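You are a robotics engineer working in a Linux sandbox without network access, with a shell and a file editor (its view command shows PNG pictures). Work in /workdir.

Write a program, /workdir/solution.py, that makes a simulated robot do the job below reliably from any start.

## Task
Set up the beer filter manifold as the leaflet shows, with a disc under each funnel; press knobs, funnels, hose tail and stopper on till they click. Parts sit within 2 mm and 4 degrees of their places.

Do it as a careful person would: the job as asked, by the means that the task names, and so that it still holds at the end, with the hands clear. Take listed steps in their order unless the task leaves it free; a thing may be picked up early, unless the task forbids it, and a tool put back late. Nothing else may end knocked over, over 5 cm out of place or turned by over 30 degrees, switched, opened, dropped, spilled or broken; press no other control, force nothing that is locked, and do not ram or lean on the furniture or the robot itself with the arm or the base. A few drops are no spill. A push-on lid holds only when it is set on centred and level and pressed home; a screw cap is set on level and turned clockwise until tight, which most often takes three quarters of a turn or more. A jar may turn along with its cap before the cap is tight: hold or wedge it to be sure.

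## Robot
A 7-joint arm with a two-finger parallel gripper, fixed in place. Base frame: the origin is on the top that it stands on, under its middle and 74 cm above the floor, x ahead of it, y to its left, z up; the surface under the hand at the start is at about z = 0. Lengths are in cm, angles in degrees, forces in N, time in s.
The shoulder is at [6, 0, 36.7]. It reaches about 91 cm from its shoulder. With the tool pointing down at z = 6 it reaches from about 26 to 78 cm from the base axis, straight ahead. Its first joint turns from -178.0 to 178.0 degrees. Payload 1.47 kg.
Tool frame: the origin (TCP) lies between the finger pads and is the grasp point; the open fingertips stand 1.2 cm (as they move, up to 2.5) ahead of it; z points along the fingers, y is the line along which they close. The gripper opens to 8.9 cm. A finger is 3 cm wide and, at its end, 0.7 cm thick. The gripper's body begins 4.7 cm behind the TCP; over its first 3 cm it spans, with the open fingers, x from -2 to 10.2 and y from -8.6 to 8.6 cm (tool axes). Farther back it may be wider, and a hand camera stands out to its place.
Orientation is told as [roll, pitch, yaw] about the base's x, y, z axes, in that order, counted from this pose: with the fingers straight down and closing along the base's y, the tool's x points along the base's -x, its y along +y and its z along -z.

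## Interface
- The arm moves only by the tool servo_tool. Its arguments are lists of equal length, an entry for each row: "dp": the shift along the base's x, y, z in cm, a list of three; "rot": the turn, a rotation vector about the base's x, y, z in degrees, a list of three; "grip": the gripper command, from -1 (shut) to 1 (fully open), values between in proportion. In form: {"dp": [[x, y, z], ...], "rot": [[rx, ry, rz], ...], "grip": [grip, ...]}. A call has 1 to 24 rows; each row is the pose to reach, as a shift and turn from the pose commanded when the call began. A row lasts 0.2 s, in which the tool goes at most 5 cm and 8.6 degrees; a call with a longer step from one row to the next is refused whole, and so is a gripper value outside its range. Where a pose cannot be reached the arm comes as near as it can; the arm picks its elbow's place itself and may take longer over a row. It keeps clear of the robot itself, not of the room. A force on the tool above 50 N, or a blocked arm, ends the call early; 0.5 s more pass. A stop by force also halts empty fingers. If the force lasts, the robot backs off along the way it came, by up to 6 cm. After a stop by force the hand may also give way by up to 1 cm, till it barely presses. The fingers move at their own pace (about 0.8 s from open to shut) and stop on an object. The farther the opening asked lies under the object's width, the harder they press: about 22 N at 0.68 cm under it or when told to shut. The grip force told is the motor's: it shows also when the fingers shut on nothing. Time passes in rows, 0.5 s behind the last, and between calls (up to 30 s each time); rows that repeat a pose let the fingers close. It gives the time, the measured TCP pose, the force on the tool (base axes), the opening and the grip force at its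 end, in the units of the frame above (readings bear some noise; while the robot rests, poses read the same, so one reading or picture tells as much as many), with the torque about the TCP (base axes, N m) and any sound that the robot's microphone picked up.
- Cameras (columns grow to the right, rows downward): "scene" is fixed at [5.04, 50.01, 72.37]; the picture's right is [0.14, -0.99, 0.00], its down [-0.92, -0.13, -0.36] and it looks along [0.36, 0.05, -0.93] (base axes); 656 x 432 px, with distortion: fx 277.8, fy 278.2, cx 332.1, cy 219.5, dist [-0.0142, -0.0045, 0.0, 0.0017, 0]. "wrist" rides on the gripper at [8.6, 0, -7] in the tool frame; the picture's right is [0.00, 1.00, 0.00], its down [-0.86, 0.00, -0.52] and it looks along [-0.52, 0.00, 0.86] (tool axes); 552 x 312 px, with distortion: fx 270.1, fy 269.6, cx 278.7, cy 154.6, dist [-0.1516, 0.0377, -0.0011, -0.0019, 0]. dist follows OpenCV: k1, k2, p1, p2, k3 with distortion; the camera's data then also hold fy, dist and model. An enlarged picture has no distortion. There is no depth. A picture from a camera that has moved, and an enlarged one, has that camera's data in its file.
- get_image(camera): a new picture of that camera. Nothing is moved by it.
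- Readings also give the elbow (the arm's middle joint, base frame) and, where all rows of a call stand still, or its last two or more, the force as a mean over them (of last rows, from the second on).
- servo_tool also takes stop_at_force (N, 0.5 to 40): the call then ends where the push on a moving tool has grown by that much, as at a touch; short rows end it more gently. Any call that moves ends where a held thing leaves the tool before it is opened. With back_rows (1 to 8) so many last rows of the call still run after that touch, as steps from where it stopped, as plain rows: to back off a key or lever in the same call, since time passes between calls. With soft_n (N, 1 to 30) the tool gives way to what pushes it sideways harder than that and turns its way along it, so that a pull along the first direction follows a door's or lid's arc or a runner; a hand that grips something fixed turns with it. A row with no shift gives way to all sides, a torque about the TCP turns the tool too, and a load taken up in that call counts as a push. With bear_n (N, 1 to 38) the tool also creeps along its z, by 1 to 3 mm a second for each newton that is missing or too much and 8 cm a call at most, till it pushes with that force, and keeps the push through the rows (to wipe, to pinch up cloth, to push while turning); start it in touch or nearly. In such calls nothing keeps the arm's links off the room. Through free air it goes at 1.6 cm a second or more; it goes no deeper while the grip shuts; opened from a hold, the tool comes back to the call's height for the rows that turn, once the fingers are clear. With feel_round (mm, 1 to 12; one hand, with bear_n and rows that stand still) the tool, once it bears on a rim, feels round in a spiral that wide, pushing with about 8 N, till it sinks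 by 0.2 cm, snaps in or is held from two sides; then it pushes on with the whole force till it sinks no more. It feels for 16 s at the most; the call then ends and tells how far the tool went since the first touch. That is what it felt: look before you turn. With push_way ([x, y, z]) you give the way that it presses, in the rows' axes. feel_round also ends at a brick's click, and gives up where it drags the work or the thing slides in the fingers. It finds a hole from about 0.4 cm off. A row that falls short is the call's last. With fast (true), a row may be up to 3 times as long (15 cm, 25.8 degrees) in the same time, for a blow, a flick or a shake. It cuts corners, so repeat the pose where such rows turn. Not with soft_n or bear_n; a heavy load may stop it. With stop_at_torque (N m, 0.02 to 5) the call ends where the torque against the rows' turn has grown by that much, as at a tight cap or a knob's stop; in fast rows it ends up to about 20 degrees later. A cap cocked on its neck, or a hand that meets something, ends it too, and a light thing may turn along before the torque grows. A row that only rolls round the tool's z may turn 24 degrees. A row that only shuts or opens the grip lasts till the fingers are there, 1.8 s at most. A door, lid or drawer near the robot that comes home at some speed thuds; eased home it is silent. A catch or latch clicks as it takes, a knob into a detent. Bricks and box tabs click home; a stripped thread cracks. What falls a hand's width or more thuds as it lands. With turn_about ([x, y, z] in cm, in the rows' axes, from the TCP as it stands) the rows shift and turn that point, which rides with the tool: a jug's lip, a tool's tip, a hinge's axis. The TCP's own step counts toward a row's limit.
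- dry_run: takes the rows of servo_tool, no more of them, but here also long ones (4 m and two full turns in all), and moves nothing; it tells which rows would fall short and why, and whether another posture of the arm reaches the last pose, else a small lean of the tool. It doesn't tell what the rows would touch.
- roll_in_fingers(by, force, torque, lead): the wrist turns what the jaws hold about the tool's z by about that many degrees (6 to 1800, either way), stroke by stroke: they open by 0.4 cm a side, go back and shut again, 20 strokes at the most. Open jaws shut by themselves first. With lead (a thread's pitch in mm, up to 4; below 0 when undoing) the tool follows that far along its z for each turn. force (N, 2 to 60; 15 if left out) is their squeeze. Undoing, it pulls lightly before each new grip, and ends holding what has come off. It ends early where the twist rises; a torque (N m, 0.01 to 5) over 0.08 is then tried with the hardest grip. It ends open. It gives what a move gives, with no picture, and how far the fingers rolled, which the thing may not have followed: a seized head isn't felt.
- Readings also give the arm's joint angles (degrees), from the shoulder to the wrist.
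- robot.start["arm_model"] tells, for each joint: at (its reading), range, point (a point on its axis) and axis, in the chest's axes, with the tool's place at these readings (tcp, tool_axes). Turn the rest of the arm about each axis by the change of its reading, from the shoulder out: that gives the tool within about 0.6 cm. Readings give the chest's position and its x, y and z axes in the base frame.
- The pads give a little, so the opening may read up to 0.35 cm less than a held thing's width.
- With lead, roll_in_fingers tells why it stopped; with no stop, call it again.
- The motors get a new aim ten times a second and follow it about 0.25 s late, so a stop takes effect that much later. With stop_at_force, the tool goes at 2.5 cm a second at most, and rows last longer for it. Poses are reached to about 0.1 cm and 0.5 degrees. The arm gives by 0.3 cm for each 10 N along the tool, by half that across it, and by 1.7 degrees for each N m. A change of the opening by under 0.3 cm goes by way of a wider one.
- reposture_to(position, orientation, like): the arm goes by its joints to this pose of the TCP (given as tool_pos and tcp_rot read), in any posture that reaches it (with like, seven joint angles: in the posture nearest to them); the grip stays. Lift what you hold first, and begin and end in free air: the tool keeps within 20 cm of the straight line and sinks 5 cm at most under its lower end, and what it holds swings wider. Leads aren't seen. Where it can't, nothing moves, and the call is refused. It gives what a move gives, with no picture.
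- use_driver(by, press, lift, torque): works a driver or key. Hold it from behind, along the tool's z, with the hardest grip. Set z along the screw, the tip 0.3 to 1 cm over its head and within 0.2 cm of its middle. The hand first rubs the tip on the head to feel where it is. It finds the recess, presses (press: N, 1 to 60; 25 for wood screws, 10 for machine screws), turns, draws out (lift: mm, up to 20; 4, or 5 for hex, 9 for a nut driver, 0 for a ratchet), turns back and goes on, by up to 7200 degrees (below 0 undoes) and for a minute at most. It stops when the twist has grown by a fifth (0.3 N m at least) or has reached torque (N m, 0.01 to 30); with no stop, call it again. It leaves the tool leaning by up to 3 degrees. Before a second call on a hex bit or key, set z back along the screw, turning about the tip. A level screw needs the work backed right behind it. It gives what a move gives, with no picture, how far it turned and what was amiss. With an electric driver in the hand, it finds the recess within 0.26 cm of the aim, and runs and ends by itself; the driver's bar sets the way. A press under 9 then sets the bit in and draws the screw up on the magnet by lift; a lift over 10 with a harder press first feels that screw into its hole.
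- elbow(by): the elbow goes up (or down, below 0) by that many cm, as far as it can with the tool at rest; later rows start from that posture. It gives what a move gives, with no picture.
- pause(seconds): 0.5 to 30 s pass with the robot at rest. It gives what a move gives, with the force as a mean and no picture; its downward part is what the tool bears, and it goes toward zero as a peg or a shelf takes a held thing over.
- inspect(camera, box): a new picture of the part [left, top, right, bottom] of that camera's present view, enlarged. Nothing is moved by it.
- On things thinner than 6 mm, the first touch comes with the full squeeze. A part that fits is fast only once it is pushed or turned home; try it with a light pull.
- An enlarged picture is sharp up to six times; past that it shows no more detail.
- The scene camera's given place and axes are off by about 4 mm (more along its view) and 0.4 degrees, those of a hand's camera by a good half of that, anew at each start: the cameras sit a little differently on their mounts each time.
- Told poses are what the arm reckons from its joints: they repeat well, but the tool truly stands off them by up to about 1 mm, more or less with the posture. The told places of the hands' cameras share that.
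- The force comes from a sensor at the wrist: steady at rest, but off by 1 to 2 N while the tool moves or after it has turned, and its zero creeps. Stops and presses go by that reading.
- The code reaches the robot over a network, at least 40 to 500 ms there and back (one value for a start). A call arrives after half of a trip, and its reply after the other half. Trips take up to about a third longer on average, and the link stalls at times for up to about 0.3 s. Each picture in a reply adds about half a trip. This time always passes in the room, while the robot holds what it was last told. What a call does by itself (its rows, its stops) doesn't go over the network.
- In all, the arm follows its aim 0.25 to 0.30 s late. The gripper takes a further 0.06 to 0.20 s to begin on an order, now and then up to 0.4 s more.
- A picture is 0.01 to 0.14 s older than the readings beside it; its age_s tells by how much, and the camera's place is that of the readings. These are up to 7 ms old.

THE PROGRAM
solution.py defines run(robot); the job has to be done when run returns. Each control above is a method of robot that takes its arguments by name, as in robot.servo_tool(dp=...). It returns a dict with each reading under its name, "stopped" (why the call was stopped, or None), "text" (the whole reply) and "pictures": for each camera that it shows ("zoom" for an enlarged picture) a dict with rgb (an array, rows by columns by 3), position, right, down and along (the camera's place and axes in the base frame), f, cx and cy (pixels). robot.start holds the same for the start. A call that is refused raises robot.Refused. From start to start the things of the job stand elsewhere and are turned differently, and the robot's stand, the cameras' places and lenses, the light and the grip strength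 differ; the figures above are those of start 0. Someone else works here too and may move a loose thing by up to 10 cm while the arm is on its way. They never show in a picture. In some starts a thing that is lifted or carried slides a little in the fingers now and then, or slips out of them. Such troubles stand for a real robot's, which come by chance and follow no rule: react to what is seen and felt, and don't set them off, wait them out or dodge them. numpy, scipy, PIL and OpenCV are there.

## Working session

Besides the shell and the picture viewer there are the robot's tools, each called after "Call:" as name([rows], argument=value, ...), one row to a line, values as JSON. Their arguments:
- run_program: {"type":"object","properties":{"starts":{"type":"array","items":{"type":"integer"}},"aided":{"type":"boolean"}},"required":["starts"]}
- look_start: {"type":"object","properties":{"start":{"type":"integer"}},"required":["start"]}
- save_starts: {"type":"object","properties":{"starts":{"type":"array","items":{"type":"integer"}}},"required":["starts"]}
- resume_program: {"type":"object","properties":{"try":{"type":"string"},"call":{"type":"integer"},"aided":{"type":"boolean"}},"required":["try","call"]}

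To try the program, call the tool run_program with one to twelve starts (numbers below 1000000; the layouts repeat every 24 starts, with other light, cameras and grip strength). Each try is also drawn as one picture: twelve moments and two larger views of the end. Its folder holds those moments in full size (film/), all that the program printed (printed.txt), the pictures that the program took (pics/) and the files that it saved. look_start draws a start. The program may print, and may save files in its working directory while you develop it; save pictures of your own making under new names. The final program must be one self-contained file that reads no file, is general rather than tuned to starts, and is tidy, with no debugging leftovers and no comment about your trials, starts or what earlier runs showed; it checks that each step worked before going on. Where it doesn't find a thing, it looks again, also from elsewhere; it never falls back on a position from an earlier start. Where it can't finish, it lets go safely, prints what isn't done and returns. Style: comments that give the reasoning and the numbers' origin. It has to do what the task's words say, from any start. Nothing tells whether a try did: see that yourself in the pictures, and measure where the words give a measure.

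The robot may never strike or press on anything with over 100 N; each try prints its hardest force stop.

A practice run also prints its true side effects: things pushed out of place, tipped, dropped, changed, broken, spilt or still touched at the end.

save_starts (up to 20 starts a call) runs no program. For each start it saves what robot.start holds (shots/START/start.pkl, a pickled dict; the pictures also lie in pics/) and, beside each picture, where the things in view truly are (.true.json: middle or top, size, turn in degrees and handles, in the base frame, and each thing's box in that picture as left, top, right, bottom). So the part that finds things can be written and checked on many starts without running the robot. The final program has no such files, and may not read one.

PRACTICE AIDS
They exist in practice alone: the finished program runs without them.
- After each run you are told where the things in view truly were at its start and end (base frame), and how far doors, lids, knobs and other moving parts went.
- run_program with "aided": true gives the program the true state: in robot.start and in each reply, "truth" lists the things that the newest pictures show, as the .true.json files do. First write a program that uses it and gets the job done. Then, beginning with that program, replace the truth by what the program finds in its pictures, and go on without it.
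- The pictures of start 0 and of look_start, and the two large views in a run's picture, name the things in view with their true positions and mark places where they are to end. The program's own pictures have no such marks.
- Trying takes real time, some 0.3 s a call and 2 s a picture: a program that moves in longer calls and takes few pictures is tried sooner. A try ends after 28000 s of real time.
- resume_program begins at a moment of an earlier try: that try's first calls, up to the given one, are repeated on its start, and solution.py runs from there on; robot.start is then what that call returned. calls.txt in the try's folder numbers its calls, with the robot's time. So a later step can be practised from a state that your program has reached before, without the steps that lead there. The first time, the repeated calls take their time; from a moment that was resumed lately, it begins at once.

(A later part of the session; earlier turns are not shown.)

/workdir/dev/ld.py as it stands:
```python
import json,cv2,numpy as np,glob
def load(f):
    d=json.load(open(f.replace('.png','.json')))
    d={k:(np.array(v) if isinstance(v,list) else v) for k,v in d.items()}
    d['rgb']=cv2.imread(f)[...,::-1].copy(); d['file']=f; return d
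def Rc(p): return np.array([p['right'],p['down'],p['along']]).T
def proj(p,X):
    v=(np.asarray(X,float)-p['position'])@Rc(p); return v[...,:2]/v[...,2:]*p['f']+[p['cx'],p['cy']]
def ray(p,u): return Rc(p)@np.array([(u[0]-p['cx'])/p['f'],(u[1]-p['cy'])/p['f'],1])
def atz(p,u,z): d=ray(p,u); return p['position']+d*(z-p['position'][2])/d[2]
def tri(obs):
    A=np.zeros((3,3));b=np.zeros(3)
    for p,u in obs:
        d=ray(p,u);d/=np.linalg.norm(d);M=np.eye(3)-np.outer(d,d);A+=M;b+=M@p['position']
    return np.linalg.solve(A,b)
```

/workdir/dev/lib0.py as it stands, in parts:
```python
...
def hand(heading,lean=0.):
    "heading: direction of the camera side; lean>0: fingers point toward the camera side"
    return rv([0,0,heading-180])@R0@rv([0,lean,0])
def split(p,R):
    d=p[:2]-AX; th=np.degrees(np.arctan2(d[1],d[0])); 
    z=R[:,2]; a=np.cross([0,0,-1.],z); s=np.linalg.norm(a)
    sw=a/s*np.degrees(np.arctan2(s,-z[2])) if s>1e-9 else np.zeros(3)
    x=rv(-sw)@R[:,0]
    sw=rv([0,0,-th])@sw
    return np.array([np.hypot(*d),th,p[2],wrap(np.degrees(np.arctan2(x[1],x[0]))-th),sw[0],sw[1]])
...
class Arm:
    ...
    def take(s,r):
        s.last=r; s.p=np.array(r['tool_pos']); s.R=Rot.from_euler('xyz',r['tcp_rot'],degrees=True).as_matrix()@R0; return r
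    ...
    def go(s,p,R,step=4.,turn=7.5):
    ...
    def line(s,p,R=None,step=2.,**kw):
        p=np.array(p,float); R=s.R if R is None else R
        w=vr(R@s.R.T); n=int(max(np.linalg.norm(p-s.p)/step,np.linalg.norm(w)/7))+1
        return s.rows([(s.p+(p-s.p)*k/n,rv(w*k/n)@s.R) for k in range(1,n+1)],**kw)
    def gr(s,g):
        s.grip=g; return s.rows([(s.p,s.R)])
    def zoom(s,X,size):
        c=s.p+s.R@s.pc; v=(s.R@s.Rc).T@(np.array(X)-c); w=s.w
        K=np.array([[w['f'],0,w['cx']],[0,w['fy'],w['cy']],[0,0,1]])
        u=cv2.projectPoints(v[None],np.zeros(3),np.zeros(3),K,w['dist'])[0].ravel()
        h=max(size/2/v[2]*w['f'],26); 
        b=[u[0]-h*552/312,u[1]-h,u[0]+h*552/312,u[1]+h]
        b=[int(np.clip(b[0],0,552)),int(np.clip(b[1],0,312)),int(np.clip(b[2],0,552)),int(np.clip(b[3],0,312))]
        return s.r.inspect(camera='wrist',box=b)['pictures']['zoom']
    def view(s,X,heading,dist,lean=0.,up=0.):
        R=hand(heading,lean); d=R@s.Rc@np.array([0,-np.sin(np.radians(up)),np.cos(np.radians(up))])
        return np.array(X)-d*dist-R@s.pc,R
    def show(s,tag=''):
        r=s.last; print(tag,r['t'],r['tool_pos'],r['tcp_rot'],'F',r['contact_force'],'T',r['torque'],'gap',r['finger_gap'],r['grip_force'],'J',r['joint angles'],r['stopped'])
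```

View /workdir/dev/s.png

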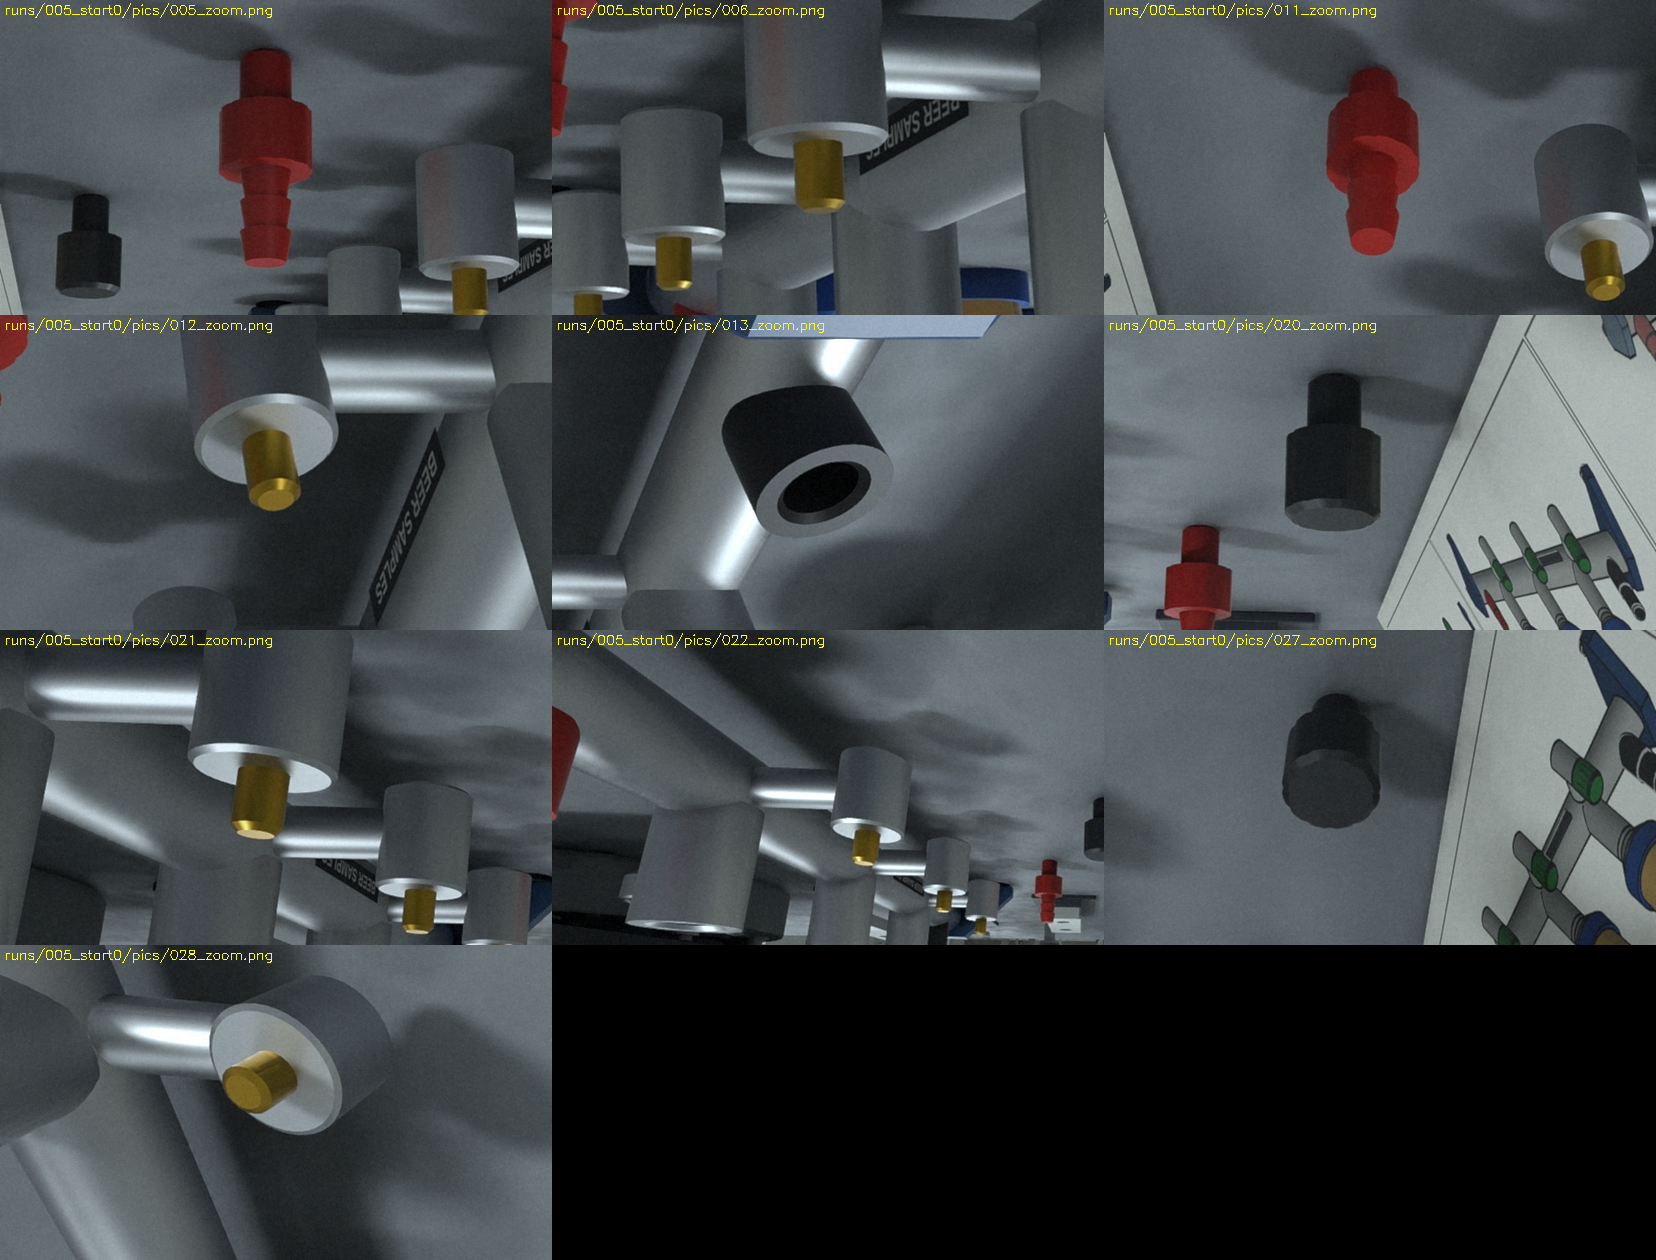

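```bash
cd /workdir; python3 - <<'E'
import sys; sys.path.insert(0,'dev')
from ld import *
def prof(name,f,xy,pairs):
    p=load(f); n=np.array([xy[0],xy[1],0])-p['position']; n[2]=0; n/=np.linalg.norm(n)
    def bp(u):
        d=ray(p,u); return p['position']+d*((np.array([*xy,0])-p['position'])@n)/(d@n)
    print(name,[(round(np.linalg.norm(bp((a,v))-bp((b,v)))/2,2),round(bp(((a+b)/2,v))[2],2)) for a,b,v in pairs])
A='runs/004_start0/pics/%03d_zoom.png';B='runs/005_start0/pics/%03d_zoom.png'
prof('tail',B%5,(38.3,11),[(241,290,58),(220,311,112),(219,312,172),(245,286,196),(241,291,202),(245,286,228),(240,291,234),(246,285,262)])
s=tri([(load(B%20),(229,202)),(load(B%27),(227,158)),(load(B%5),(88,290))]);print(s)
prof('stopper',B%20,s[:2],[(205,257,68),(182,277,122),(181,277,197),(186,272,203)])
prof('head',A%41,(36.3,-22.3),[(238,300,68),(238,300,150),(216,322,154),(214,323,164),(175,362,205),(174,363,247),(178,359,251),(184,353,251),(189,349,246)])
prof('knob',A%30,(33,65.1),[(182,344,85),(177,347,211),(186,338,220)])
prof('lid',A%20,(18.9,50.4),[(150,378,85),(113,410,120),(111,411,130),(118,404,137),(221,303,140),(220,303,222),(230,294,232)])
prof('funnel',A%10,(6.9,45),[(184,352,48),(181,354,98),(193,342,100),(177,356,256),(187,346,256)])
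prof('disc',A%51,(26.2,-19.2),[(203,330,85),(166,368,144),(165,369,168)])
prof('valve',B%6,(33.6,11.1),[(193,335,133),(199,329,138),(242,290,146),(243,293,200),(249,287,207)])
for n,c,z,pp in [(69,'sock',7.8,[(234,319,196),(247,306,196),(253,301,196)]),(77,'red',6,[(235,299,230),(246,288,230),(251,283,230)]),(36,'head',5.3,[(170,368,192),(173,365,192),(178,360,192),(182,356,192)]),(5,'fun',6.8,[(170,365,200),(181,353,200)]),(15,'lid',1,[(141,391,146),(145,387,146)]),(25,'knob',2,[(156,345,182),(166,334,185)])]:
    p=load(A%n); print(c,[round(np.linalg.norm(atz(p,(a,v),z)-atz(p,(b,v),z))/2,3) for a,b,v in pp])
E
grep -h -A0 -o '"name": "\(hose tail\|[a-z ]*stopper\|[a-z ]*rack\|[a-z ]*leaflet\)"[^}]*' shots/*/pics/*.true.json | head -30; cat shots/*/pics/*.true.json | grep -o '"name": "[a-z ]*"' | sort | uniq -c
```

```text
tail [(np.float64(0.58), np.float64(-0.12)), (np.float64(1.06), np.float64(1.24)), (np.float64(1.07), np.float64(2.7)), (np.float64(0.47), np.float64(3.28)), (np.float64(0.57), np.float64(3.42)), (np.float64(0.46), np.float64(4.03)), (np.float64(0.58), np.float64(4.17)), (np.float64(0.44), np.float64(4.83))]
[42.04563208 23.18268754  3.07138912]
stopper [(np.float64(0.58), np.float64(-0.02)), (np.float64(1.05), np.float64(1.27)), (np.float64(1.05), np.float64(3.01)), (np.float64(0.94), np.float64(3.15))]
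head [(np.float64(0.84), np.float64(-0.23)), (np.float64(0.82), np.float64(2.17)), (np.float64(1.41), np.float64(2.29)), (np.float64(1.44), np.float64(2.57)), (np.float64(2.45), np.float64(3.73)), (np.float64(2.45), np.float64(4.89)), (np.float64(2.34), np.float64(4.99)), (np.float64(2.19), np.float64(4.99)), (np.float64(2.07), np.float64(4.86))]
knob [(np.float64(1.22), np.float64(-0.31)), (np.float64(1.26), np.float64(1.72)), (np.float64(1.12), np.float64(1.87))]
lid [(np.float64(2.29), np.float64(-0.44)), (np.float64(2.96), np.float64(0.32)), (np.float64(2.98), np.float64(0.54)), (np.float64(2.84), np.float64(0.69)), (np.float64(0.81), np.float64(0.75)), (np.float64(0.81), np.float64(2.48)), (np.float64(0.62), np.float64(2.69))]
funnel [(np.float64(2.92), np.float64(-0.96)), (np.float64(2.95), np.float64(0.95)), (np.float64(2.54), np.float64(1.03)), (np.float64(2.9), np.float64(6.58)), (np.float64(2.58), np.float64(6.58))]
disc [(np.float64(1.28), np.float64(0.37)), (np.float64(2.01), np.float64(1.65)), (np.float64(2.02), np.float64(2.17))]
valve [(np.float64(1.16), np.float64(4.61)), (np.float64(1.07), np.float64(4.69)), (np.float64(0.39), np.float64(4.83)), (np.float64(0.41), np.float64(5.74)), (np.float64(0.31), np.float64(5.86))]
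sock [np.float64(1.436), np.float64(0.997), np.float64(0.811)]
red [np.float64(1.169), np.float64(0.767), np.float64(0.585)]
head [np.float64(2.357), np.float64(2.286), np.float64(2.167), np.float64(2.072)]
fun [np.float64(2.853), np.float64(2.516)]
lid [np.float64(2.919), np.float64(2.826)]
knob [np.float64(1.231), np.float64(1.096)]
     72 "name": "filter funnel"
     72 "name": "filter head"
     24 "name": "filter manifold"
     72 "name": "funnel lid"
     72 "name": "sintered disc"
     72 "name": "valve knob"
```

```bash
cd /workdir; mkdir -p src; cat > src/a_geom.py <<'E'
import itertools

import cv2
import numpy as np
from scipy.spatial.transform import Rotation

UP = np.array([0.0, 0.0, 1.0])


def unit(v):
    v = np.asarray(v, float)
    return v / np.maximum(np.linalg.norm(v, axis=-1, keepdims=True), 1e-12)


def turn(vector):
    """The matrix of a rotation vector in degrees."""
    return Rotation.from_rotvec(np.asarray(vector, float), degrees=True).as_matrix()


def turn_vector(matrix):
    return Rotation.from_matrix(matrix).as_rotvec(degrees=True)


def swing(a, b):
    """The rotation vector of the shortest turn from direction a to direction b."""
    normal = np.cross(a, b)
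    if np.linalg.norm(normal) < 1e-9:
        normal = across(a)
    return unit(normal) * angle(a, b)


def angle(a, b):
    return np.degrees(np.arctan2(np.linalg.norm(np.cross(a, b)), np.dot(a, b)))


def across(axis):
    """Some unit vector at right angles to the axis."""
    return unit(np.cross(axis, np.eye(3)[np.argmin(np.abs(axis))]))


def wrap(degrees):
    return (degrees + 180.0) % 360.0 - 180.0


def bearing(v):
    return np.degrees(np.arctan2(v[1], v[0]))


def level(degrees):
    """The level unit vector with that bearing."""
    return np.array([np.cos(np.radians(degrees)), np.sin(np.radians(degrees)), 0.0])


def apart(a, b):
    """The distance between two points as seen from above."""
    return np.hypot(a[0] - b[0], a[1] - b[1])


class Pose:
    """A rigid motion: the place and the axes (columns) of one frame in another."""

    def __init__(self, place=(0.0, 0.0, 0.0), axes=np.eye(3)):
        self.place, self.axes = np.array(place, float), np.array(axes, float)

    def __matmul__(self, other):
        return Pose(self.apply(other.place), self.axes @ other.axes)

    def inverse(self):
        return Pose(-self.place @ self.axes, self.axes.T)

    def apply(self, points):
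        return np.asarray(points, float) @ self.axes.T + self.place

    def local(self, points):
        return (np.asarray(points, float) - self.place) @ self.axes

    def shifted(self, shift):
        return Pose(self.place + shift, self.axes)

    def turned(self, vector, about):
        matrix = turn(vector)
        return Pose(about + matrix @ (self.place - about), matrix @ self.axes)

    @property
    def axis(self):
        return self.axes[:, 2]


def standing(foot, axis=UP):
    """The pose of a round part from the middle of its foot and its axis."""
    return Pose(foot, turn(swing(UP, axis)))


class Shape:
    """A solid of revolution, given by its half section: (radius, height) corners, counterclockwise."""

    CELL = 0.02

    def __init__(self, section, unseen=()):
        self.section = np.array(section, float)
        self.radius, self.height = self.section.max(0)
        self.bottom = self.section[:, 1].min()
        self.middle = np.array([0.0, 0.0, (self.bottom + self.height) / 2])
        self.bound = np.hypot(self.radius, (self.height - self.bottom) / 2)
        self.rims = [i for i, (r, _) in enumerate(self.section) if r > 0 and i not in unseen]
        cells = (self.section - [0, self.bottom]) / self.CELL + [0, 1]
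        size = np.ceil(cells.max(0)).astype(int) + 3
        solid = np.zeros(size[::-1], np.uint8)
        cv2.fillPoly(solid, [np.round(cells * 16).astype(np.int32)], 1, shift=4)
        # Worn down by two cells, so that a point on the surface does not hide itself.
        self.solid = cv2.erode(solid, np.ones((5, 5), np.uint8)).astype(bool)

    def hides(self, points, eye):
        """Which of the points (own frame) does the solid hide from the eye?"""
        ways = unit(eye - points)
        nearest = np.einsum("ij,ij->i", self.middle - points, ways)
        close = np.linalg.norm(points + nearest[:, None] * ways - self.middle, axis=1) < self.bound
        steps = np.maximum(nearest[close, None] + np.arange(-self.bound, self.bound, 0.06), 0)
        samples = points[close, None] + steps[..., None] * ways[close, None]
        rows = np.clip((samples[..., 2] - self.bottom) / self.CELL + 1.5, 0, len(self.solid) - 1)
        columns = np.minimum(np.hypot(samples[..., 0], samples[..., 1]) / self.CELL + 0.5, self.solid.shape[1] - 1)
        hidden = np.zeros(len(points), bool)
        hidden[close] = self.solid[rows.astype(int), columns.astype(int)].any(1)
        return hidden

    def edges(self, eye, spacing):
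        """Points and tangents (own frame) of the rims and side outlines that show from the eye."""
        points, tangents = [], []
        for r, z in self.section[self.rims]:
            phi = np.linspace(0, 2 * np.pi, int(2 * np.pi * r / spacing) + 8, endpoint=False)
            points.append(np.c_[r * np.cos(phi), r * np.sin(phi), z + 0 * phi])
            tangents.append(np.c_[-np.sin(phi), np.cos(phi), 0 * phi])
        for (r0, z0), (r1, z1) in zip(self.section, self.section[1:]):
            if z1 - z0 < 0.2 or r0 == 0:
                continue
            # A cone's outline lies where its normal is at right angles to the line of sight.
            cosine = (r0 + (r1 - r0) / (z1 - z0) * (eye[2] - z0)) / max(np.hypot(eye[0], eye[1]), 1e-6)
            if abs(cosine) < 1:
                for phi in np.arctan2(eye[1], eye[0]) + np.arccos(cosine) * np.array([-1, 1]):
                    ends = np.array([[r * np.cos(phi), r * np.sin(phi), z] for r, z in ((r0, z0), (r1, z1))])
                    count = int(np.linalg.norm(np.cross(ends[1] - ends[0], unit(eye - ends[0]))) / spacing) + 1
                    points.append(ends[0] + np.outer((np.arange(count) + 0.5) / count, ends[1] - ends[0]))
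                    tangents.append(np.tile(unit(ends[1] - ends[0]), (count, 1)))
        points, tangents = np.vstack(points), np.vstack(tangents)
        seen = ~self.hides(points, eye)
        return points[seen], tangents[seen]


E
cat > src/b_view.py <<'E'
class View:
    """A picture, freed of lens distortion, with its camera and its edge field."""

    def __init__(self, picture, mount=Pose()):
        self.told = Pose(picture["position"], np.array([picture[k] for k in ("right", "down", "along")]).T)
        self.camera = self.told @ mount
        self.f, self.centre = picture["f"], np.array([picture["cx"], picture["cy"]])
        rgb = np.ascontiguousarray(picture["rgb"])
        self.valid = np.full(rgb.shape[:2], 255, np.uint8)
        if picture.get("dist") is not None:
            lens = np.array([[self.f, 0, self.centre[0]], [0, picture["fy"], self.centre[1]], [0, 0, 1]])
            size = (np.array(rgb.shape[1::-1]) * 1.2).astype(int)
            self.centre = self.centre * 1.2
            ideal = np.array([[self.f, 0, self.centre[0]], [0, self.f, self.centre[1]], [0, 0, 1]])
            maps = cv2.initUndistortRectifyMap(lens, np.array(picture["dist"], float), None, ideal, size.tolist(), cv2.CV_32FC1)
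            rgb = cv2.remap(rgb, *maps, cv2.INTER_CUBIC, borderMode=cv2.BORDER_REPLICATE)
            self.valid = cv2.remap(self.valid, *maps, cv2.INTER_NEAREST)
        # Enlarged pictures are black where they reach beyond the camera's own.
        self.valid[cv2.dilate((rgb.max(2) > 0).astype(np.uint8), np.ones((3, 3), np.uint8)) == 0] = 0
        self.valid = cv2.erode(self.valid, np.ones((7, 7), np.uint8), borderValue=0)
        self.rgb = cv2.GaussianBlur(rgb.astype(np.float32), (0, 0), 0.9)
        self.slopes = [cv2.Sobel(self.rgb, cv2.CV_32F, *order, scale=1 / 8) for order in ((1, 0), (0, 1))]
        # Most of a picture is bare table, so the lower slopes measure the grain.
        self.grain = max(np.percentile(np.linalg.norm(self.slopes[0], axis=2)[self.valid > 0], 35), 0.25)
        self.field = edge_field(*self.slopes, self.grain) * (self.valid > 0)[..., None]

    def pixels(self, points):
        seen = self.camera.local(points)
        return seen[..., :2] / np.maximum(seen[..., 2:], 0.1) * self.f + self.centre

    def rays(self, pixels):
        flat = (np.asarray(pixels, float) - self.centre) / self.f
        return np.concatenate([flat, np.ones_like(flat[..., :1])], -1) @ self.camera.axes.T

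    def at_height(self, pixels, z):
        rays = self.rays(pixels)
        return self.camera.place + rays * (z - self.camera.place[2]) / np.minimum(rays[..., 2:], -1e-3)

    def scale(self, point):
        """Pixels to the centimetre at that point."""
        return self.f / max(self.camera.local(point)[2], 1.0)

    def shows(self, points):
        return sample(self.valid, self.pixels(points)) > 200

    def normals(self, points, tangents):
        along = unit(self.pixels(points + 0.01 * tangents) - self.pixels(points))
        return np.c_[-along[:, 1], along[:, 0]]


def sample(image, pixels):
    """The image's values at fractional pixels; 0 outside it."""
    pixels = np.asarray(pixels, np.float32)
    if pixels.size == 0:
        return np.zeros(pixels.shape[:-1] + image.shape[2:], image.dtype)
    grid = pixels if pixels.ndim == 3 else pixels.reshape(-1, 1, 2)
    return cv2.remap(image, np.ascontiguousarray(grid), None, cv2.INTER_LINEAR).reshape(pixels.shape[:-1] + image.shape[2:])


def edge_field(dx, dy, grain):
    """Edge directions as doubled angles (so their sign drops out), of length 1 for a clear edge and 0 for grain."""
    xx, yy, xy = (dx * dx).sum(2), (dy * dy).sum(2), (dx * dy).sum(2)
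    return np.dstack([xx - yy, 2 * xy]) / (xx + yy + (3 * grain) ** 2)[..., None]


def doubled(normals):
    return np.c_[normals[:, 0] ** 2 - normals[:, 1] ** 2, 2 * normals[:, 0] * normals[:, 1]]


def outline(view, pieces, screens=(), spacing=4.0):
    """The edge points and tangents that the view shows of the pieces ((shape, pose) pairs), every few pixels."""
    eye, found = view.camera.place, []
    for shape, pose in pieces:
        points, tangents = shape.edges(pose.local(eye), spacing / view.scale(pose.place))
        points, tangents = pose.apply(points), tangents @ pose.axes.T
        seen = view.shows(points)
        for other, other_pose in [*pieces, *screens]:
            if other_pose is not pose and seen.any():
                seen[seen] = ~other.hides(other_pose.local(points[seen]), other_pose.local(eye))
        found.append((points[seen], tangents[seen]))
    return np.vstack([f[0] for f in found]), np.vstack([f[1] for f in found])


def agreement(view, points, tangents):
    """How well the picture's edges follow an outline: near 1 for a perfect match, near 0 by chance."""
    if len(points) < 12:
        return 0.0
    field = sample(view.field, view.pixels(points))
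    return float((field * doubled(view.normals(points, tangents))).sum(1).mean())


class EdgeSearch:
    """The picture's edges within reach (pixels) of each point of an outline, measured along its normal."""

    def __init__(self, view, points, tangents, reach):
        normals, seen = view.normals(points, tangents), view.camera.local(points)
        steps = np.arange(-reach, reach + 0.1, 0.5)
        grid = view.pixels(points)[:, None] + steps[:, None] * normals[:, None]
        dx, dy = (sample(slope, grid) for slope in view.slopes)
        slope = np.linalg.norm(dx * normals[:, None, :1] + dy * normals[:, None, 1:], axis=2)
        before, here, after = slope[:, :-2], slope[:, 1:-1], slope[:, 2:]
        self.offsets = steps[1:-1] + 0.25 * np.clip((after - before) / np.maximum(2 * here - before - after, 1e-6), -2, 2)
        strength = np.maximum((sample(view.field, grid[:, 1:-1]) * doubled(normals)[:, None]).sum(2), 0)
        self.strength = strength ** 2 * ((here > before) & (here >= after))
        # How many pixels each point moves along its normal for a shift of 1 cm in the room.
        rates = np.c_[normals, -(normals * seen[:, :2]).sum(1) / seen[:, 2]] * view.f / seen[:, 2:]
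        self.rates, self.points = rates @ view.camera.axes.T, points

    def motion(self, about, axes=np.eye(3)):
        """The same for shifts along the axes (cm) and turns round them (degrees), as six columns."""
        return np.c_[self.rates @ axes, np.radians(np.cross(self.points - about, self.rates) @ axes)]


def settle(searches, rates, spreads, blurs, so_far=0.0):
    """The change of the unknowns that lays the outlines on the picture's edges.

    Each point is drawn to the edges near it, with a range (blurs, pixels) that shrinks step by step,
    so that it ends on one edge or lets go. Spreads are the unknowns' expected sizes.
    """
    offsets, strength = (np.vstack([getattr(s, name) for s in searches]) for name in ("offsets", "strength"))
    change, stiffness = np.zeros(rates.shape[1]), 4 / np.asarray(spreads, float) ** 2
    for blur in np.repeat(blurs, 3):
        pull = strength * np.exp(-0.5 * ((offsets - (rates @ change)[:, None]) / blur) ** 2)
        total = pull.sum(1)
        aims, weights = (pull * offsets).sum(1) / (total + 1e-9), total / (total + 0.2) / blur ** 2
        change = np.linalg.solve((rates.T * weights) @ rates + np.diag(stiffness),
                                 rates.T @ (weights * aims) - stiffness * so_far)
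    return change


E
cat > dev/calib.py <<'E'
import sys; sys.path.insert(0,'/workdir/dev')
from ld import load
for f in ('a_geom','b_view'): exec(open(f'/workdir/src/{f}.py').read())
S=dict(
 tail=[(0,0),(.48,0),(.56,.08),(.56,1.4),(1.05,1.4),(1.05,2.9),(.56,2.9),(.45,3.6),(.56,3.6),(.45,4.3),(.56,4.3),(.45,5.0),(0,5.0)],
 stopper=[(0,0),(.48,0),(.56,.08),(.56,1.4),(1.05,1.4),(1.05,3.2),(.92,3.35),(0,3.35)],
 head=[(0,0),(.7,0),(.8,.1),(.8,2.5),(1.4,2.5),(1.4,2.9),(2.4,4.0),(2.4,5.2),(2.3,5.3),(2.18,5.3),(2.06,5.18),(2.06,5.0),(0,5.0)],
 knob=[(0,0),(1.2,0),(1.23,1.85),(1.08,2.0),(0,2.0)],
 lid=[(0,0),(2.2,0),(2.4,.6),(2.9,.6),(2.9,.85),(2.8,1.0),(.8,1.0),(.8,2.6),(.6,2.8),(0,2.8)],
 funnel=[(2.45,0),(2.9,0),(2.9,1.4),(2.5,1.4),(2.83,6.8),(2.5,6.8),(2.15,1.4),(1.85,1.4),(1.85,1.0),(2.45,1.0)],
 disc=[(0,0),(2,0),(2,.6),(0,.6)],
 sock=[(0,5.5),(1.45,5.5),(1.45,8.0),(1.0,8.0),(.81,7.8),(.81,5.7),(0,5.7)],
 port=[(0,5),(1.17,5),(1.17,6.2),(.77,6.2),(.59,6.0),(.59,5.2),(0,5.2)],
 valve=[(0,2.3),(1.15,2.3),(1.15,4.7),(1.07,4.8),(.4,4.8),(.4,5.8),(.3,5.9),(0,5.9)])
UNSEEN=dict(sock=(1,5),port=(1,5),funnel=(6,7,8,9))
A='/workdir/runs/004_start0/pics/%03d_zoom.png';B='/workdir/runs/005_start0/pics/%03d_zoom.png'
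E
python3 - <<'E'
import sys; sys.path.insert(0,'/workdir/dev')
from ld import *
from scipy.optimize import least_squares
from scipy.spatial.transform import Rotation as Rot
A='/workdir/runs/004_start0/pics/%03d_zoom.png';B='/workdir/runs/005_start0/pics/%03d_zoom.png'
O={'s-':[(A%62,192,193),(A%68,278,136),(A%75,265,123)],'s0':[(A%63,273,189),(A%69,276,196),(A%76,265,190)],'s+':[(A%64,355,191),(A%70,274,129),(A%77,266,131)],
'v-':[(A%62,199,29),(A%68,434,93),(A%75,133,119),(B%6,268,207),(B%12,276,185)],'v0':[(A%69,425,171),(A%76,119,165),(B%6,122,285)],'v+':[(A%64,348,21),(A%70,409,126),(A%77,110,87),(B%21,257,204),(B%28,242,143)],
'red':[(A%64,207,172),(A%77,267,232)],'black':[(A%62,335,175),(A%68,276,236),(B%13,272,176)],'tail':[(A%57,194,163),(B%5,265,262),(B%11,268,241)],'stop':[(B%20,229,202),(B%27,227,158),(B%5,88,290)],
'head':[(A%36,269,192),(A%41,269,251)],'knob':[(A%25,250,186),(A%30,262,220)],'lid':[(A%15,265,186),(A%20,262,232)],'fun':[(A%5,267,199),(A%10,267,257)],'disc':[(A%46,267,158),(A%51,267,169)]}
P={f:load(f) for o in O.values() for f,_,_ in o}
X0=np.array([tri([(P[f],(u,v)) for f,u,v in o]) for o in O.values()])
def res(x):
    r=[]
    for X,o in zip(x[6:].reshape(-1,3),O.values()):
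        for f,u,v in o:
            p=P[f]; c=((X-p['position'])@Rc(p)-x[:3])@Rot.from_rotvec(x[3:6],degrees=True).as_matrix()
            r+=list((c[:2]/c[2]*p['f']+[p['cx']-u,p['cy']-v])*c[2]/p['f'])
    return np.r_[r,x[:6]*0.05]
s=least_squares(res,np.r_[np.zeros(6),X0.ravel()],loss='soft_l1',f_scale=0.05)
print(s.x[:6].round(3),s.fun.std()); 
for k,X in zip(O,s.x[6:].reshape(-1,3)): print(k,X.round(2))
E
```

```text
[ 0.024  0.113  0.357 -0.055  0.272 -0.293] 0.021124009733577916
s- [28.33 11.32  8.27]
s0 [28.25 20.83  8.25]
s+ [28.19 30.34  8.23]
v- [33.5  11.37  5.94]
v0 [33.46 20.87  5.91]
v+ [33.43 30.35  5.99]
red [28.17 36.29  6.47]
black [28.31  5.34  6.39]
tail [38.37 10.93  4.99]
stop [42.05 23.12  3.24]
head [ 36.32 -22.47   5.23]
knob [33.09 64.94  2.14]
lid [18.92 50.34  2.89]
fun [ 7.11 44.93  6.85]
disc [ 26.24 -19.37   2.47]
```

```bash
cd /workdir; cat >> dev/calib.py <<'E'
S['sock']=[(0,5.5),(1.45,5.5),(1.45,8.2),(1.0,8.2),(.81,8.0),(.81,5.7),(0,5.7)]
S['port']=[(0,5),(1.17,5),(1.17,6.4),(.77,6.4),(.59,6.2),(.59,5.2),(0,5.2)]
S['valve']=[(0,2.3),(1.15,2.3),(1.15,4.8),(1.07,4.9),(.4,4.9),(.4,5.85),(.3,5.95),(0,5.95)]
OBJ=[('sock',(28.33,11.32,0),[A%62,A%68,A%75]),('sock',(28.25,20.83,0),[A%63,A%69,A%76]),('sock',(28.19,30.34,0),[A%64,A%70,A%77,B%22]),
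('valve',(33.5,11.37,0),[A%62,A%68,A%75,B%6,B%12,B%11,B%5]),('valve',(33.46,20.87,0),[A%69,A%76,B%6,B%21]),('valve',(33.43,30.35,0),[A%64,A%70,A%77,B%21,B%28]),
('port',(28.17,36.29,0),[A%64,A%77]),('port',(28.31,5.34,0),[A%62,A%68,B%13]),('tail',(38.37,10.93,0),[A%57,B%5,B%11]),('stopper',(42.05,23.12,0),[B%20,B%27,B%5]),
('head',(36.32,-22.47,0),[A%36,A%41]),('knob',(33.09,64.94,0.1),[A%25,A%30]),('lid',(18.92,50.34,0.1),[A%15,A%20]),('funnel',(7.11,44.93,0),[A%5,A%10]),('disc',(26.24,-19.37,1.85),[A%46,A%51])]
files=sorted({f for o in OBJ for f in o[2]}); pics={f:load(f) for f in files}
V={f:View(pics[f]) for f in files}
stations=sorted({tuple(pics[f]['position'].round(0)) for f in files}); st={f:stations.index(tuple(pics[f]['position'].round(0))) for f in files}
S={k:np.array(v,float) for k,v in S.items()}
vo={};n=6+3*len(stations)+3*len(OBJ)
for k in S: vo[k]=n; n+=2*len(S[k])
x=np.zeros(n); x[:6]=[0.024,0.113,0.357,-0.055,0.272,-0.293]
spread=np.r_[[1]*6,[0.02]*(3*len(stations)),np.ravel([(1,1,.01 if o[0] in('sock','valve','port') else .3) for o in OBJ]),[0.05]*(n-6-3*len(stations)-3*len(OBJ))]
oo=6+3*len(stations)
def state():
    sh={k:Shape(np.maximum(S[k]+x[vo[k]:vo[k]+2*len(S[k])].reshape(-1,2),[0,-9]),UNSEEN.get(k,())) for k in S}
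    for f in files: V[f].camera=(V[f].told@Pose(x[:3],turn(x[3:6]))).shifted(x[6+3*st[f]:9+3*st[f]])
    return sh
for it,(reach,bl,prof) in enumerate([(10,(4,3),0),(8,(3,2),0),(8,(3,2),1),(6,(2,1.5),1),(5,(1.5,1),1),(4,(1,.8),1)]):
    sh=state(); E=[];J=[]
    for i,(k,p,fs) in enumerate(OBJ):
        pose=Pose(np.array(p)+x[oo+3*i:oo+3*i+3])
        for f in fs:
            v=V[f]; P,T=outline(v,[(sh[k],pose)]); 
            if len(P)==0: continue
            e=EdgeSearch(v,P,T,reach); j=np.zeros((len(P),n))
            j[:,:6]=-e.motion(v.camera.place,v.camera.axes); j[:,6+3*st[f]:9+3*st[f]]=-e.rates; j[:,oo+3*i:oo+3*i+3]=e.rates
            l=pose.local(P); rz=np.c_[np.hypot(l[:,0],l[:,1]),l[:,2]]; rad=unit(l*[1,1,0]); sec=sh[k].section
            if prof:
              for m in range(len(P)):
                a=sec[:-1];d=sec[1:]-a; t=np.clip(((rz[m]-a)*d).sum(1)/(d*d).sum(1),0,1); q=np.argmin(np.linalg.norm(a+t[:,None]*d-rz[m],axis=1))
                for vv,w in ((q,1-t[q]),(q+1,t[q])):
                    j[m,vo[k]+2*vv]+=w*e.rates[m]@rad[m]; j[m,vo[k]+2*vv+1]+=w*e.rates[m,2]
            E.append(e);J.append(j)
    x+=settle(E,np.vstack(J),spread,bl,x*(np.arange(n)>=6))
sh=state(); print(x[:6].round(3)); print(x[6:oo].reshape(-1,3).std(0))
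for i,(k,p,fs) in enumerate(OBJ): print(k,(np.array(p)+x[oo+3*i:oo+3*i+3]).round(3))
for k in S: print(k,[tuple(v) for v in sh[k].section.round(2).tolist()])
ims=[]
for f in [A%5,A%10,A%15,A%20,A%30,A%36,A%41,A%51,B%5,B%20,B%12,B%13,A%68,A%77,B%21]:
    im=np.clip(pics[f]['rgb'][...,::-1]*1.5,0,255).astype(np.uint8)
    for i,(k,p,fs) in enumerate(OBJ):
        if f in fs:
            P,T=outline(V[f],[(sh[k],Pose(np.array(p)+x[oo+3*i:oo+3*i+3]))]); print(k,round(agreement(V[f],P,T),2),end='; ')
            for u in V[f].pixels(P): im[int(round(u[1])),int(round(u[0]))]=(0,255,255)
    ims.append(cv2.resize(im,(552,315)))
cv2.imwrite('/workdir/dev/s.png',np.vstack([np.hstack(ims[i:i+3]) for i in range(0,15,3)]))
E
time python3 dev/calib.py
```

```text
[ 0.017  0.121  0.39   0.025  0.3   -0.066]
[0.01110561 0.00846229 0.01070853]
sock [2.8307e+01 1.1351e+01 3.0000e-03]
sock [2.8278e+01 2.0831e+01 4.0000e-03]
sock [2.8244e+01 3.0311e+01 1.0000e-03]
valve [ 3.3503e+01  1.1364e+01 -1.0000e-03]
valve [ 3.3476e+01  2.0844e+01 -9.0000e-03]
valve [ 3.3442e+01  3.0326e+01 -2.0000e-03]
port [2.8222e+01 3.6306e+01 3.0000e-03]
port [2.8325e+01 5.3510e+00 5.0000e-03]
tail [ 3.8361e+01  1.0926e+01 -1.0000e-03]
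stopper [4.2058e+01 2.3039e+01 1.0000e-03]
head [ 36.337 -22.365   0.081]
knob [33.088 64.936  0.153]
lid [18.937 50.33   0.092]
funnel [ 6.963 44.981  0.084]
disc [ 26.242 -19.307   1.911]
tail [(0.0, -0.0), (0.52, 0.08), (0.58, 0.16), (0.6, 1.4), (1.04, 1.47), (1.04, 2.88), (0.56, 2.87), (0.46, 3.54), (0.57, 3.58), (0.46, 4.25), (0.57, 4.28), (0.46, 4.98), (0.0, 5.0)]
stopper [(0.0, 0.0), (0.55, 0.09), (0.57, 0.11), (0.6, 1.4), (1.03, 1.45), (1.03, 3.11), (0.9, 3.26), (0.0, 3.35)]
head [(0.0, -0.0), (0.71, 0.04), (0.79, 0.1), (0.79, 2.5), (1.4, 2.56), (1.41, 2.97), (2.4, 3.97), (2.39, 5.17), (2.32, 5.27), (2.15, 5.29), (2.04, 5.17), (2.09, 4.94), (0.0, 5.0)]
knob [(0.0, 0.0), (1.19, -0.01), (1.19, 1.87), (1.07, 1.99), (0.0, 2.0)]
lid [(0.0, -0.0), (2.29, -0.02), (2.4, 0.6), (2.89, 0.67), (2.9, 0.88), (2.79, 0.98), (0.8, 0.98), (0.8, 2.58), (0.6, 2.78), (0.0, 2.8)]
funnel [(2.45, -0.0), (2.89, 0.0), (2.89, 1.4), (2.47, 1.41), (2.82, 6.8), (2.48, 6.8), (2.15, 1.4), (1.85, 1.4), (1.85, 1.0), (2.45, 1.0)]
disc [(0.0, 0.0), (1.97, 0.05), (1.98, 0.56), (0.0, 0.59)]
sock [(0.0, 5.5), (1.39, 5.5), (1.4, 8.26), (0.99, 8.28), (0.85, 8.06), (0.81, 5.7), (0.0, 5.7)]
port [(0.0, 5.0), (1.14, 5.0), (1.15, 6.44), (0.78, 6.46), (0.63, 6.29), (0.59, 5.2), (0.0, 5.2)]
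valve [(0.0, 2.3), (1.15, 2.16), (1.15, 4.76), (1.05, 4.86), (0.39, 4.86), (0.4, 5.84), (0.28, 5.96), (0.0, 5.91)]
funnel 0.9; funnel 0.87; lid 0.94; lid 0.89; knob 0.78; head 0.67; head 0.71; disc 0.95; valve 0.78; tail 0.77; stopper 0.78; stopper 0.79; valve 0.84; port 0.93; sock 0.94; valve 0.66; port 0.87; sock 0.88; valve 0.68; port 0.93; valve 0.73; valve 0.82; 
real	0m5.086s
user	0m6.462s
sys	0m0.579s
```

View /workdir/dev/s.png

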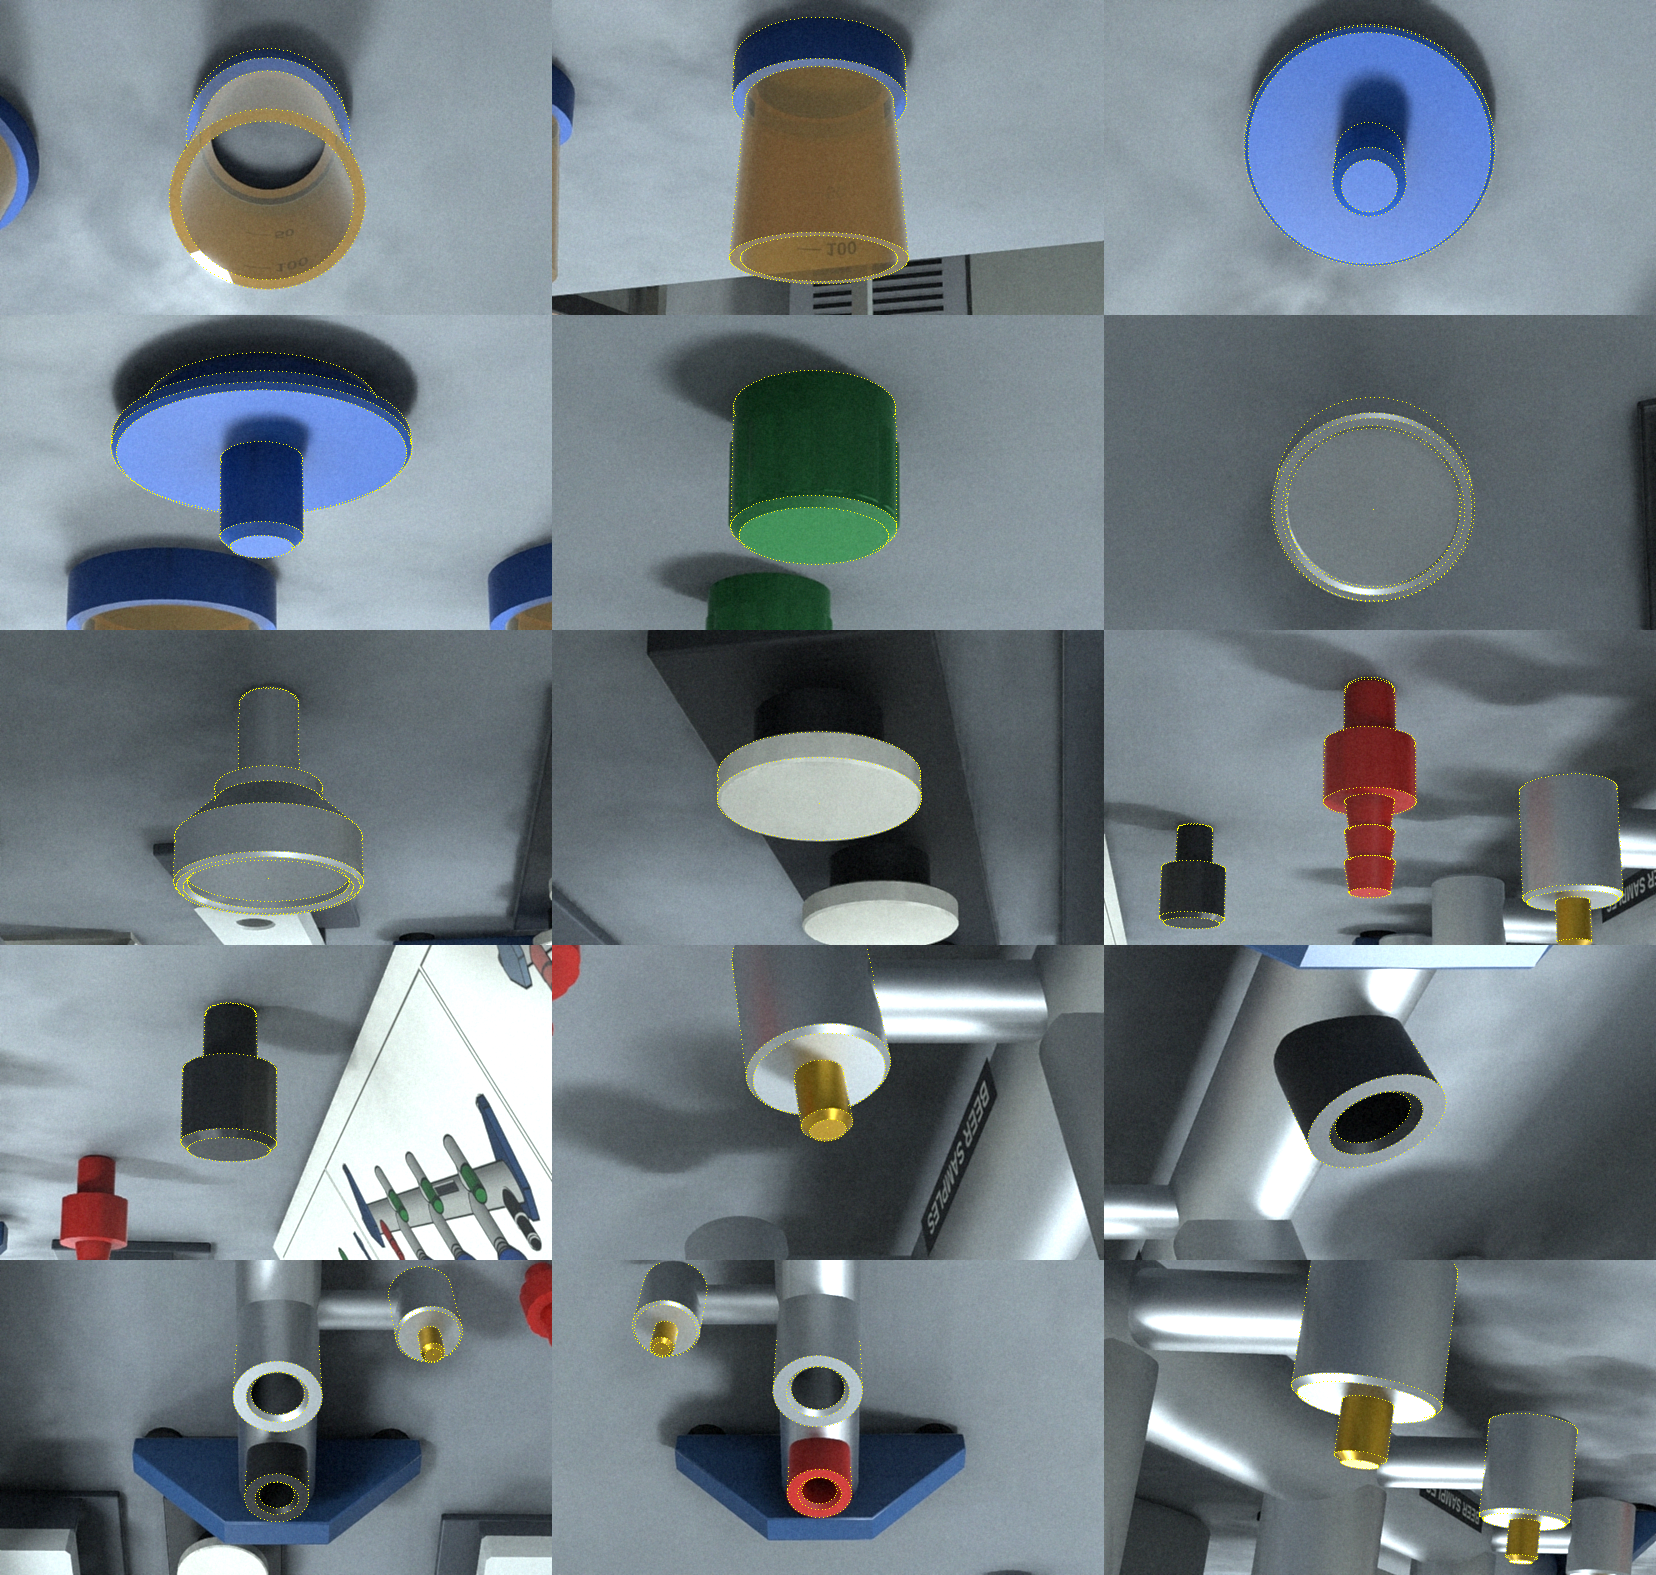

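```bash
cd /workdir; cat > dev/e2.py <<'E'
def run(robot):
    A=Arm(robot)
    R=hand(0)
    A.go([30,42,25],R); A.line([30,42,6],R,step=4)
    for g in (1,.6,.3,0,-.3,-.6,-1):
        A.gr(g); A.line([30,42,3.2],R)
        r=A.line([30,42,0.5],R,step=.3,stop_at_force=3); A.show('tip %.1f'%g)
        if g==1: print(r['text'])
        A.line([30,42,4],R)
    A.gr(1)
    r=robot.dry_run(dp=[[0,0,20],[20,20,20],[30,30,0]],rot=[[0,0,0]]*3,grip=[1]*3); print(r)
    r=robot.dry_run(dp=[[0,0,20]],rot=[[0,0,0]],grip=[1]); print(r)
    def G(w): return w/8.88*2-1
    def fine(p,R):
        A.line(p,R); A.line(p,R)
    def job(name,src,hp,zg,w,dst,zf,hd,depth,lim):
        A.grip=G(min(8.88,w+2.5)); R=hand(hp)
        A.line([A.p[0],A.p[1],26],step=4); A.go([*src,26],R); A.line([*src,zg+4],R,step=4); fine([*src,zg+4],R); A.line([*src,zg],R)
        A.gr(-1); A.show(name+' grip'); A.line([*src,26],step=3); R=hand(hd); A.go([*dst,26],R)
        z=zf+zg+depth+.4
        A.line([*dst,z+2],R,step=3); fine([*dst,z+2],R); A.zoom([*dst,zf+depth+3],12); fine([*dst,z],R)
        cmd=z
        for k in range(40):
            st=.15
            r=A.take(robot.servo_tool(dp=[[0,0,-st]],rot=[[0,0,0]],grip=[A.grip])); cmd-=st
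            extra=[l for l in r['text'].split('\n') if not l.startswith(('t:','tool_pos','tcp_rot','contact_f','torque','finger','grip_f','joint','elbow','chest'))]
            print('  cmd %.2f foot %.2f'%(cmd-zg,A.p[2]-zg),r['contact_force'],r['finger_gap'],extra)
            if r['contact_force'][2]>lim or r['stopped']: break
        A.line(A.p+[0,0,0]); A.gr(G(w+1.5)); A.line(A.p+[0,0,6]); A.zoom([*dst,zf+2],10)
    job('knob',(33.088,64.936-.0),-60,2.9,2.4,(33.476,20.844),4.8,0,1.1,30) if 0 else None
    job('tail',(38.361,10.926),0+90,3.9,2.1,(28.222,36.306),5.0,0,1.4,30)
    job('stopper',(42.058,23.039),100,3.9,2.1,(28.325,5.351),5.0,90,1.4,30)
    job('knob',(33.088,64.936),-60,2.9,2.4,(33.476,20.844),4.8,0,1.1,30)
    job('head',(36.337,-22.365),-100,6.0,4.8,(28.278,20.831),5.6,0,2.6,10)
    job('disc',(26.242,-19.307),0,4.4,4.0,(28.278,20.831),10.6-1.8,0,.3,5)
    job('funnel',(6.963,44.981),-20,6.5,5.6,(28.278,20.831),9.9,0,1.2,30)
    job('lid',(18.937,50.33),-20,3.9,1.6,(28.278,20.831),16.0,0,.7,10)
E
cat dev/lib0.py dev/e2.py > solution.py
```

```text
(no output)
```

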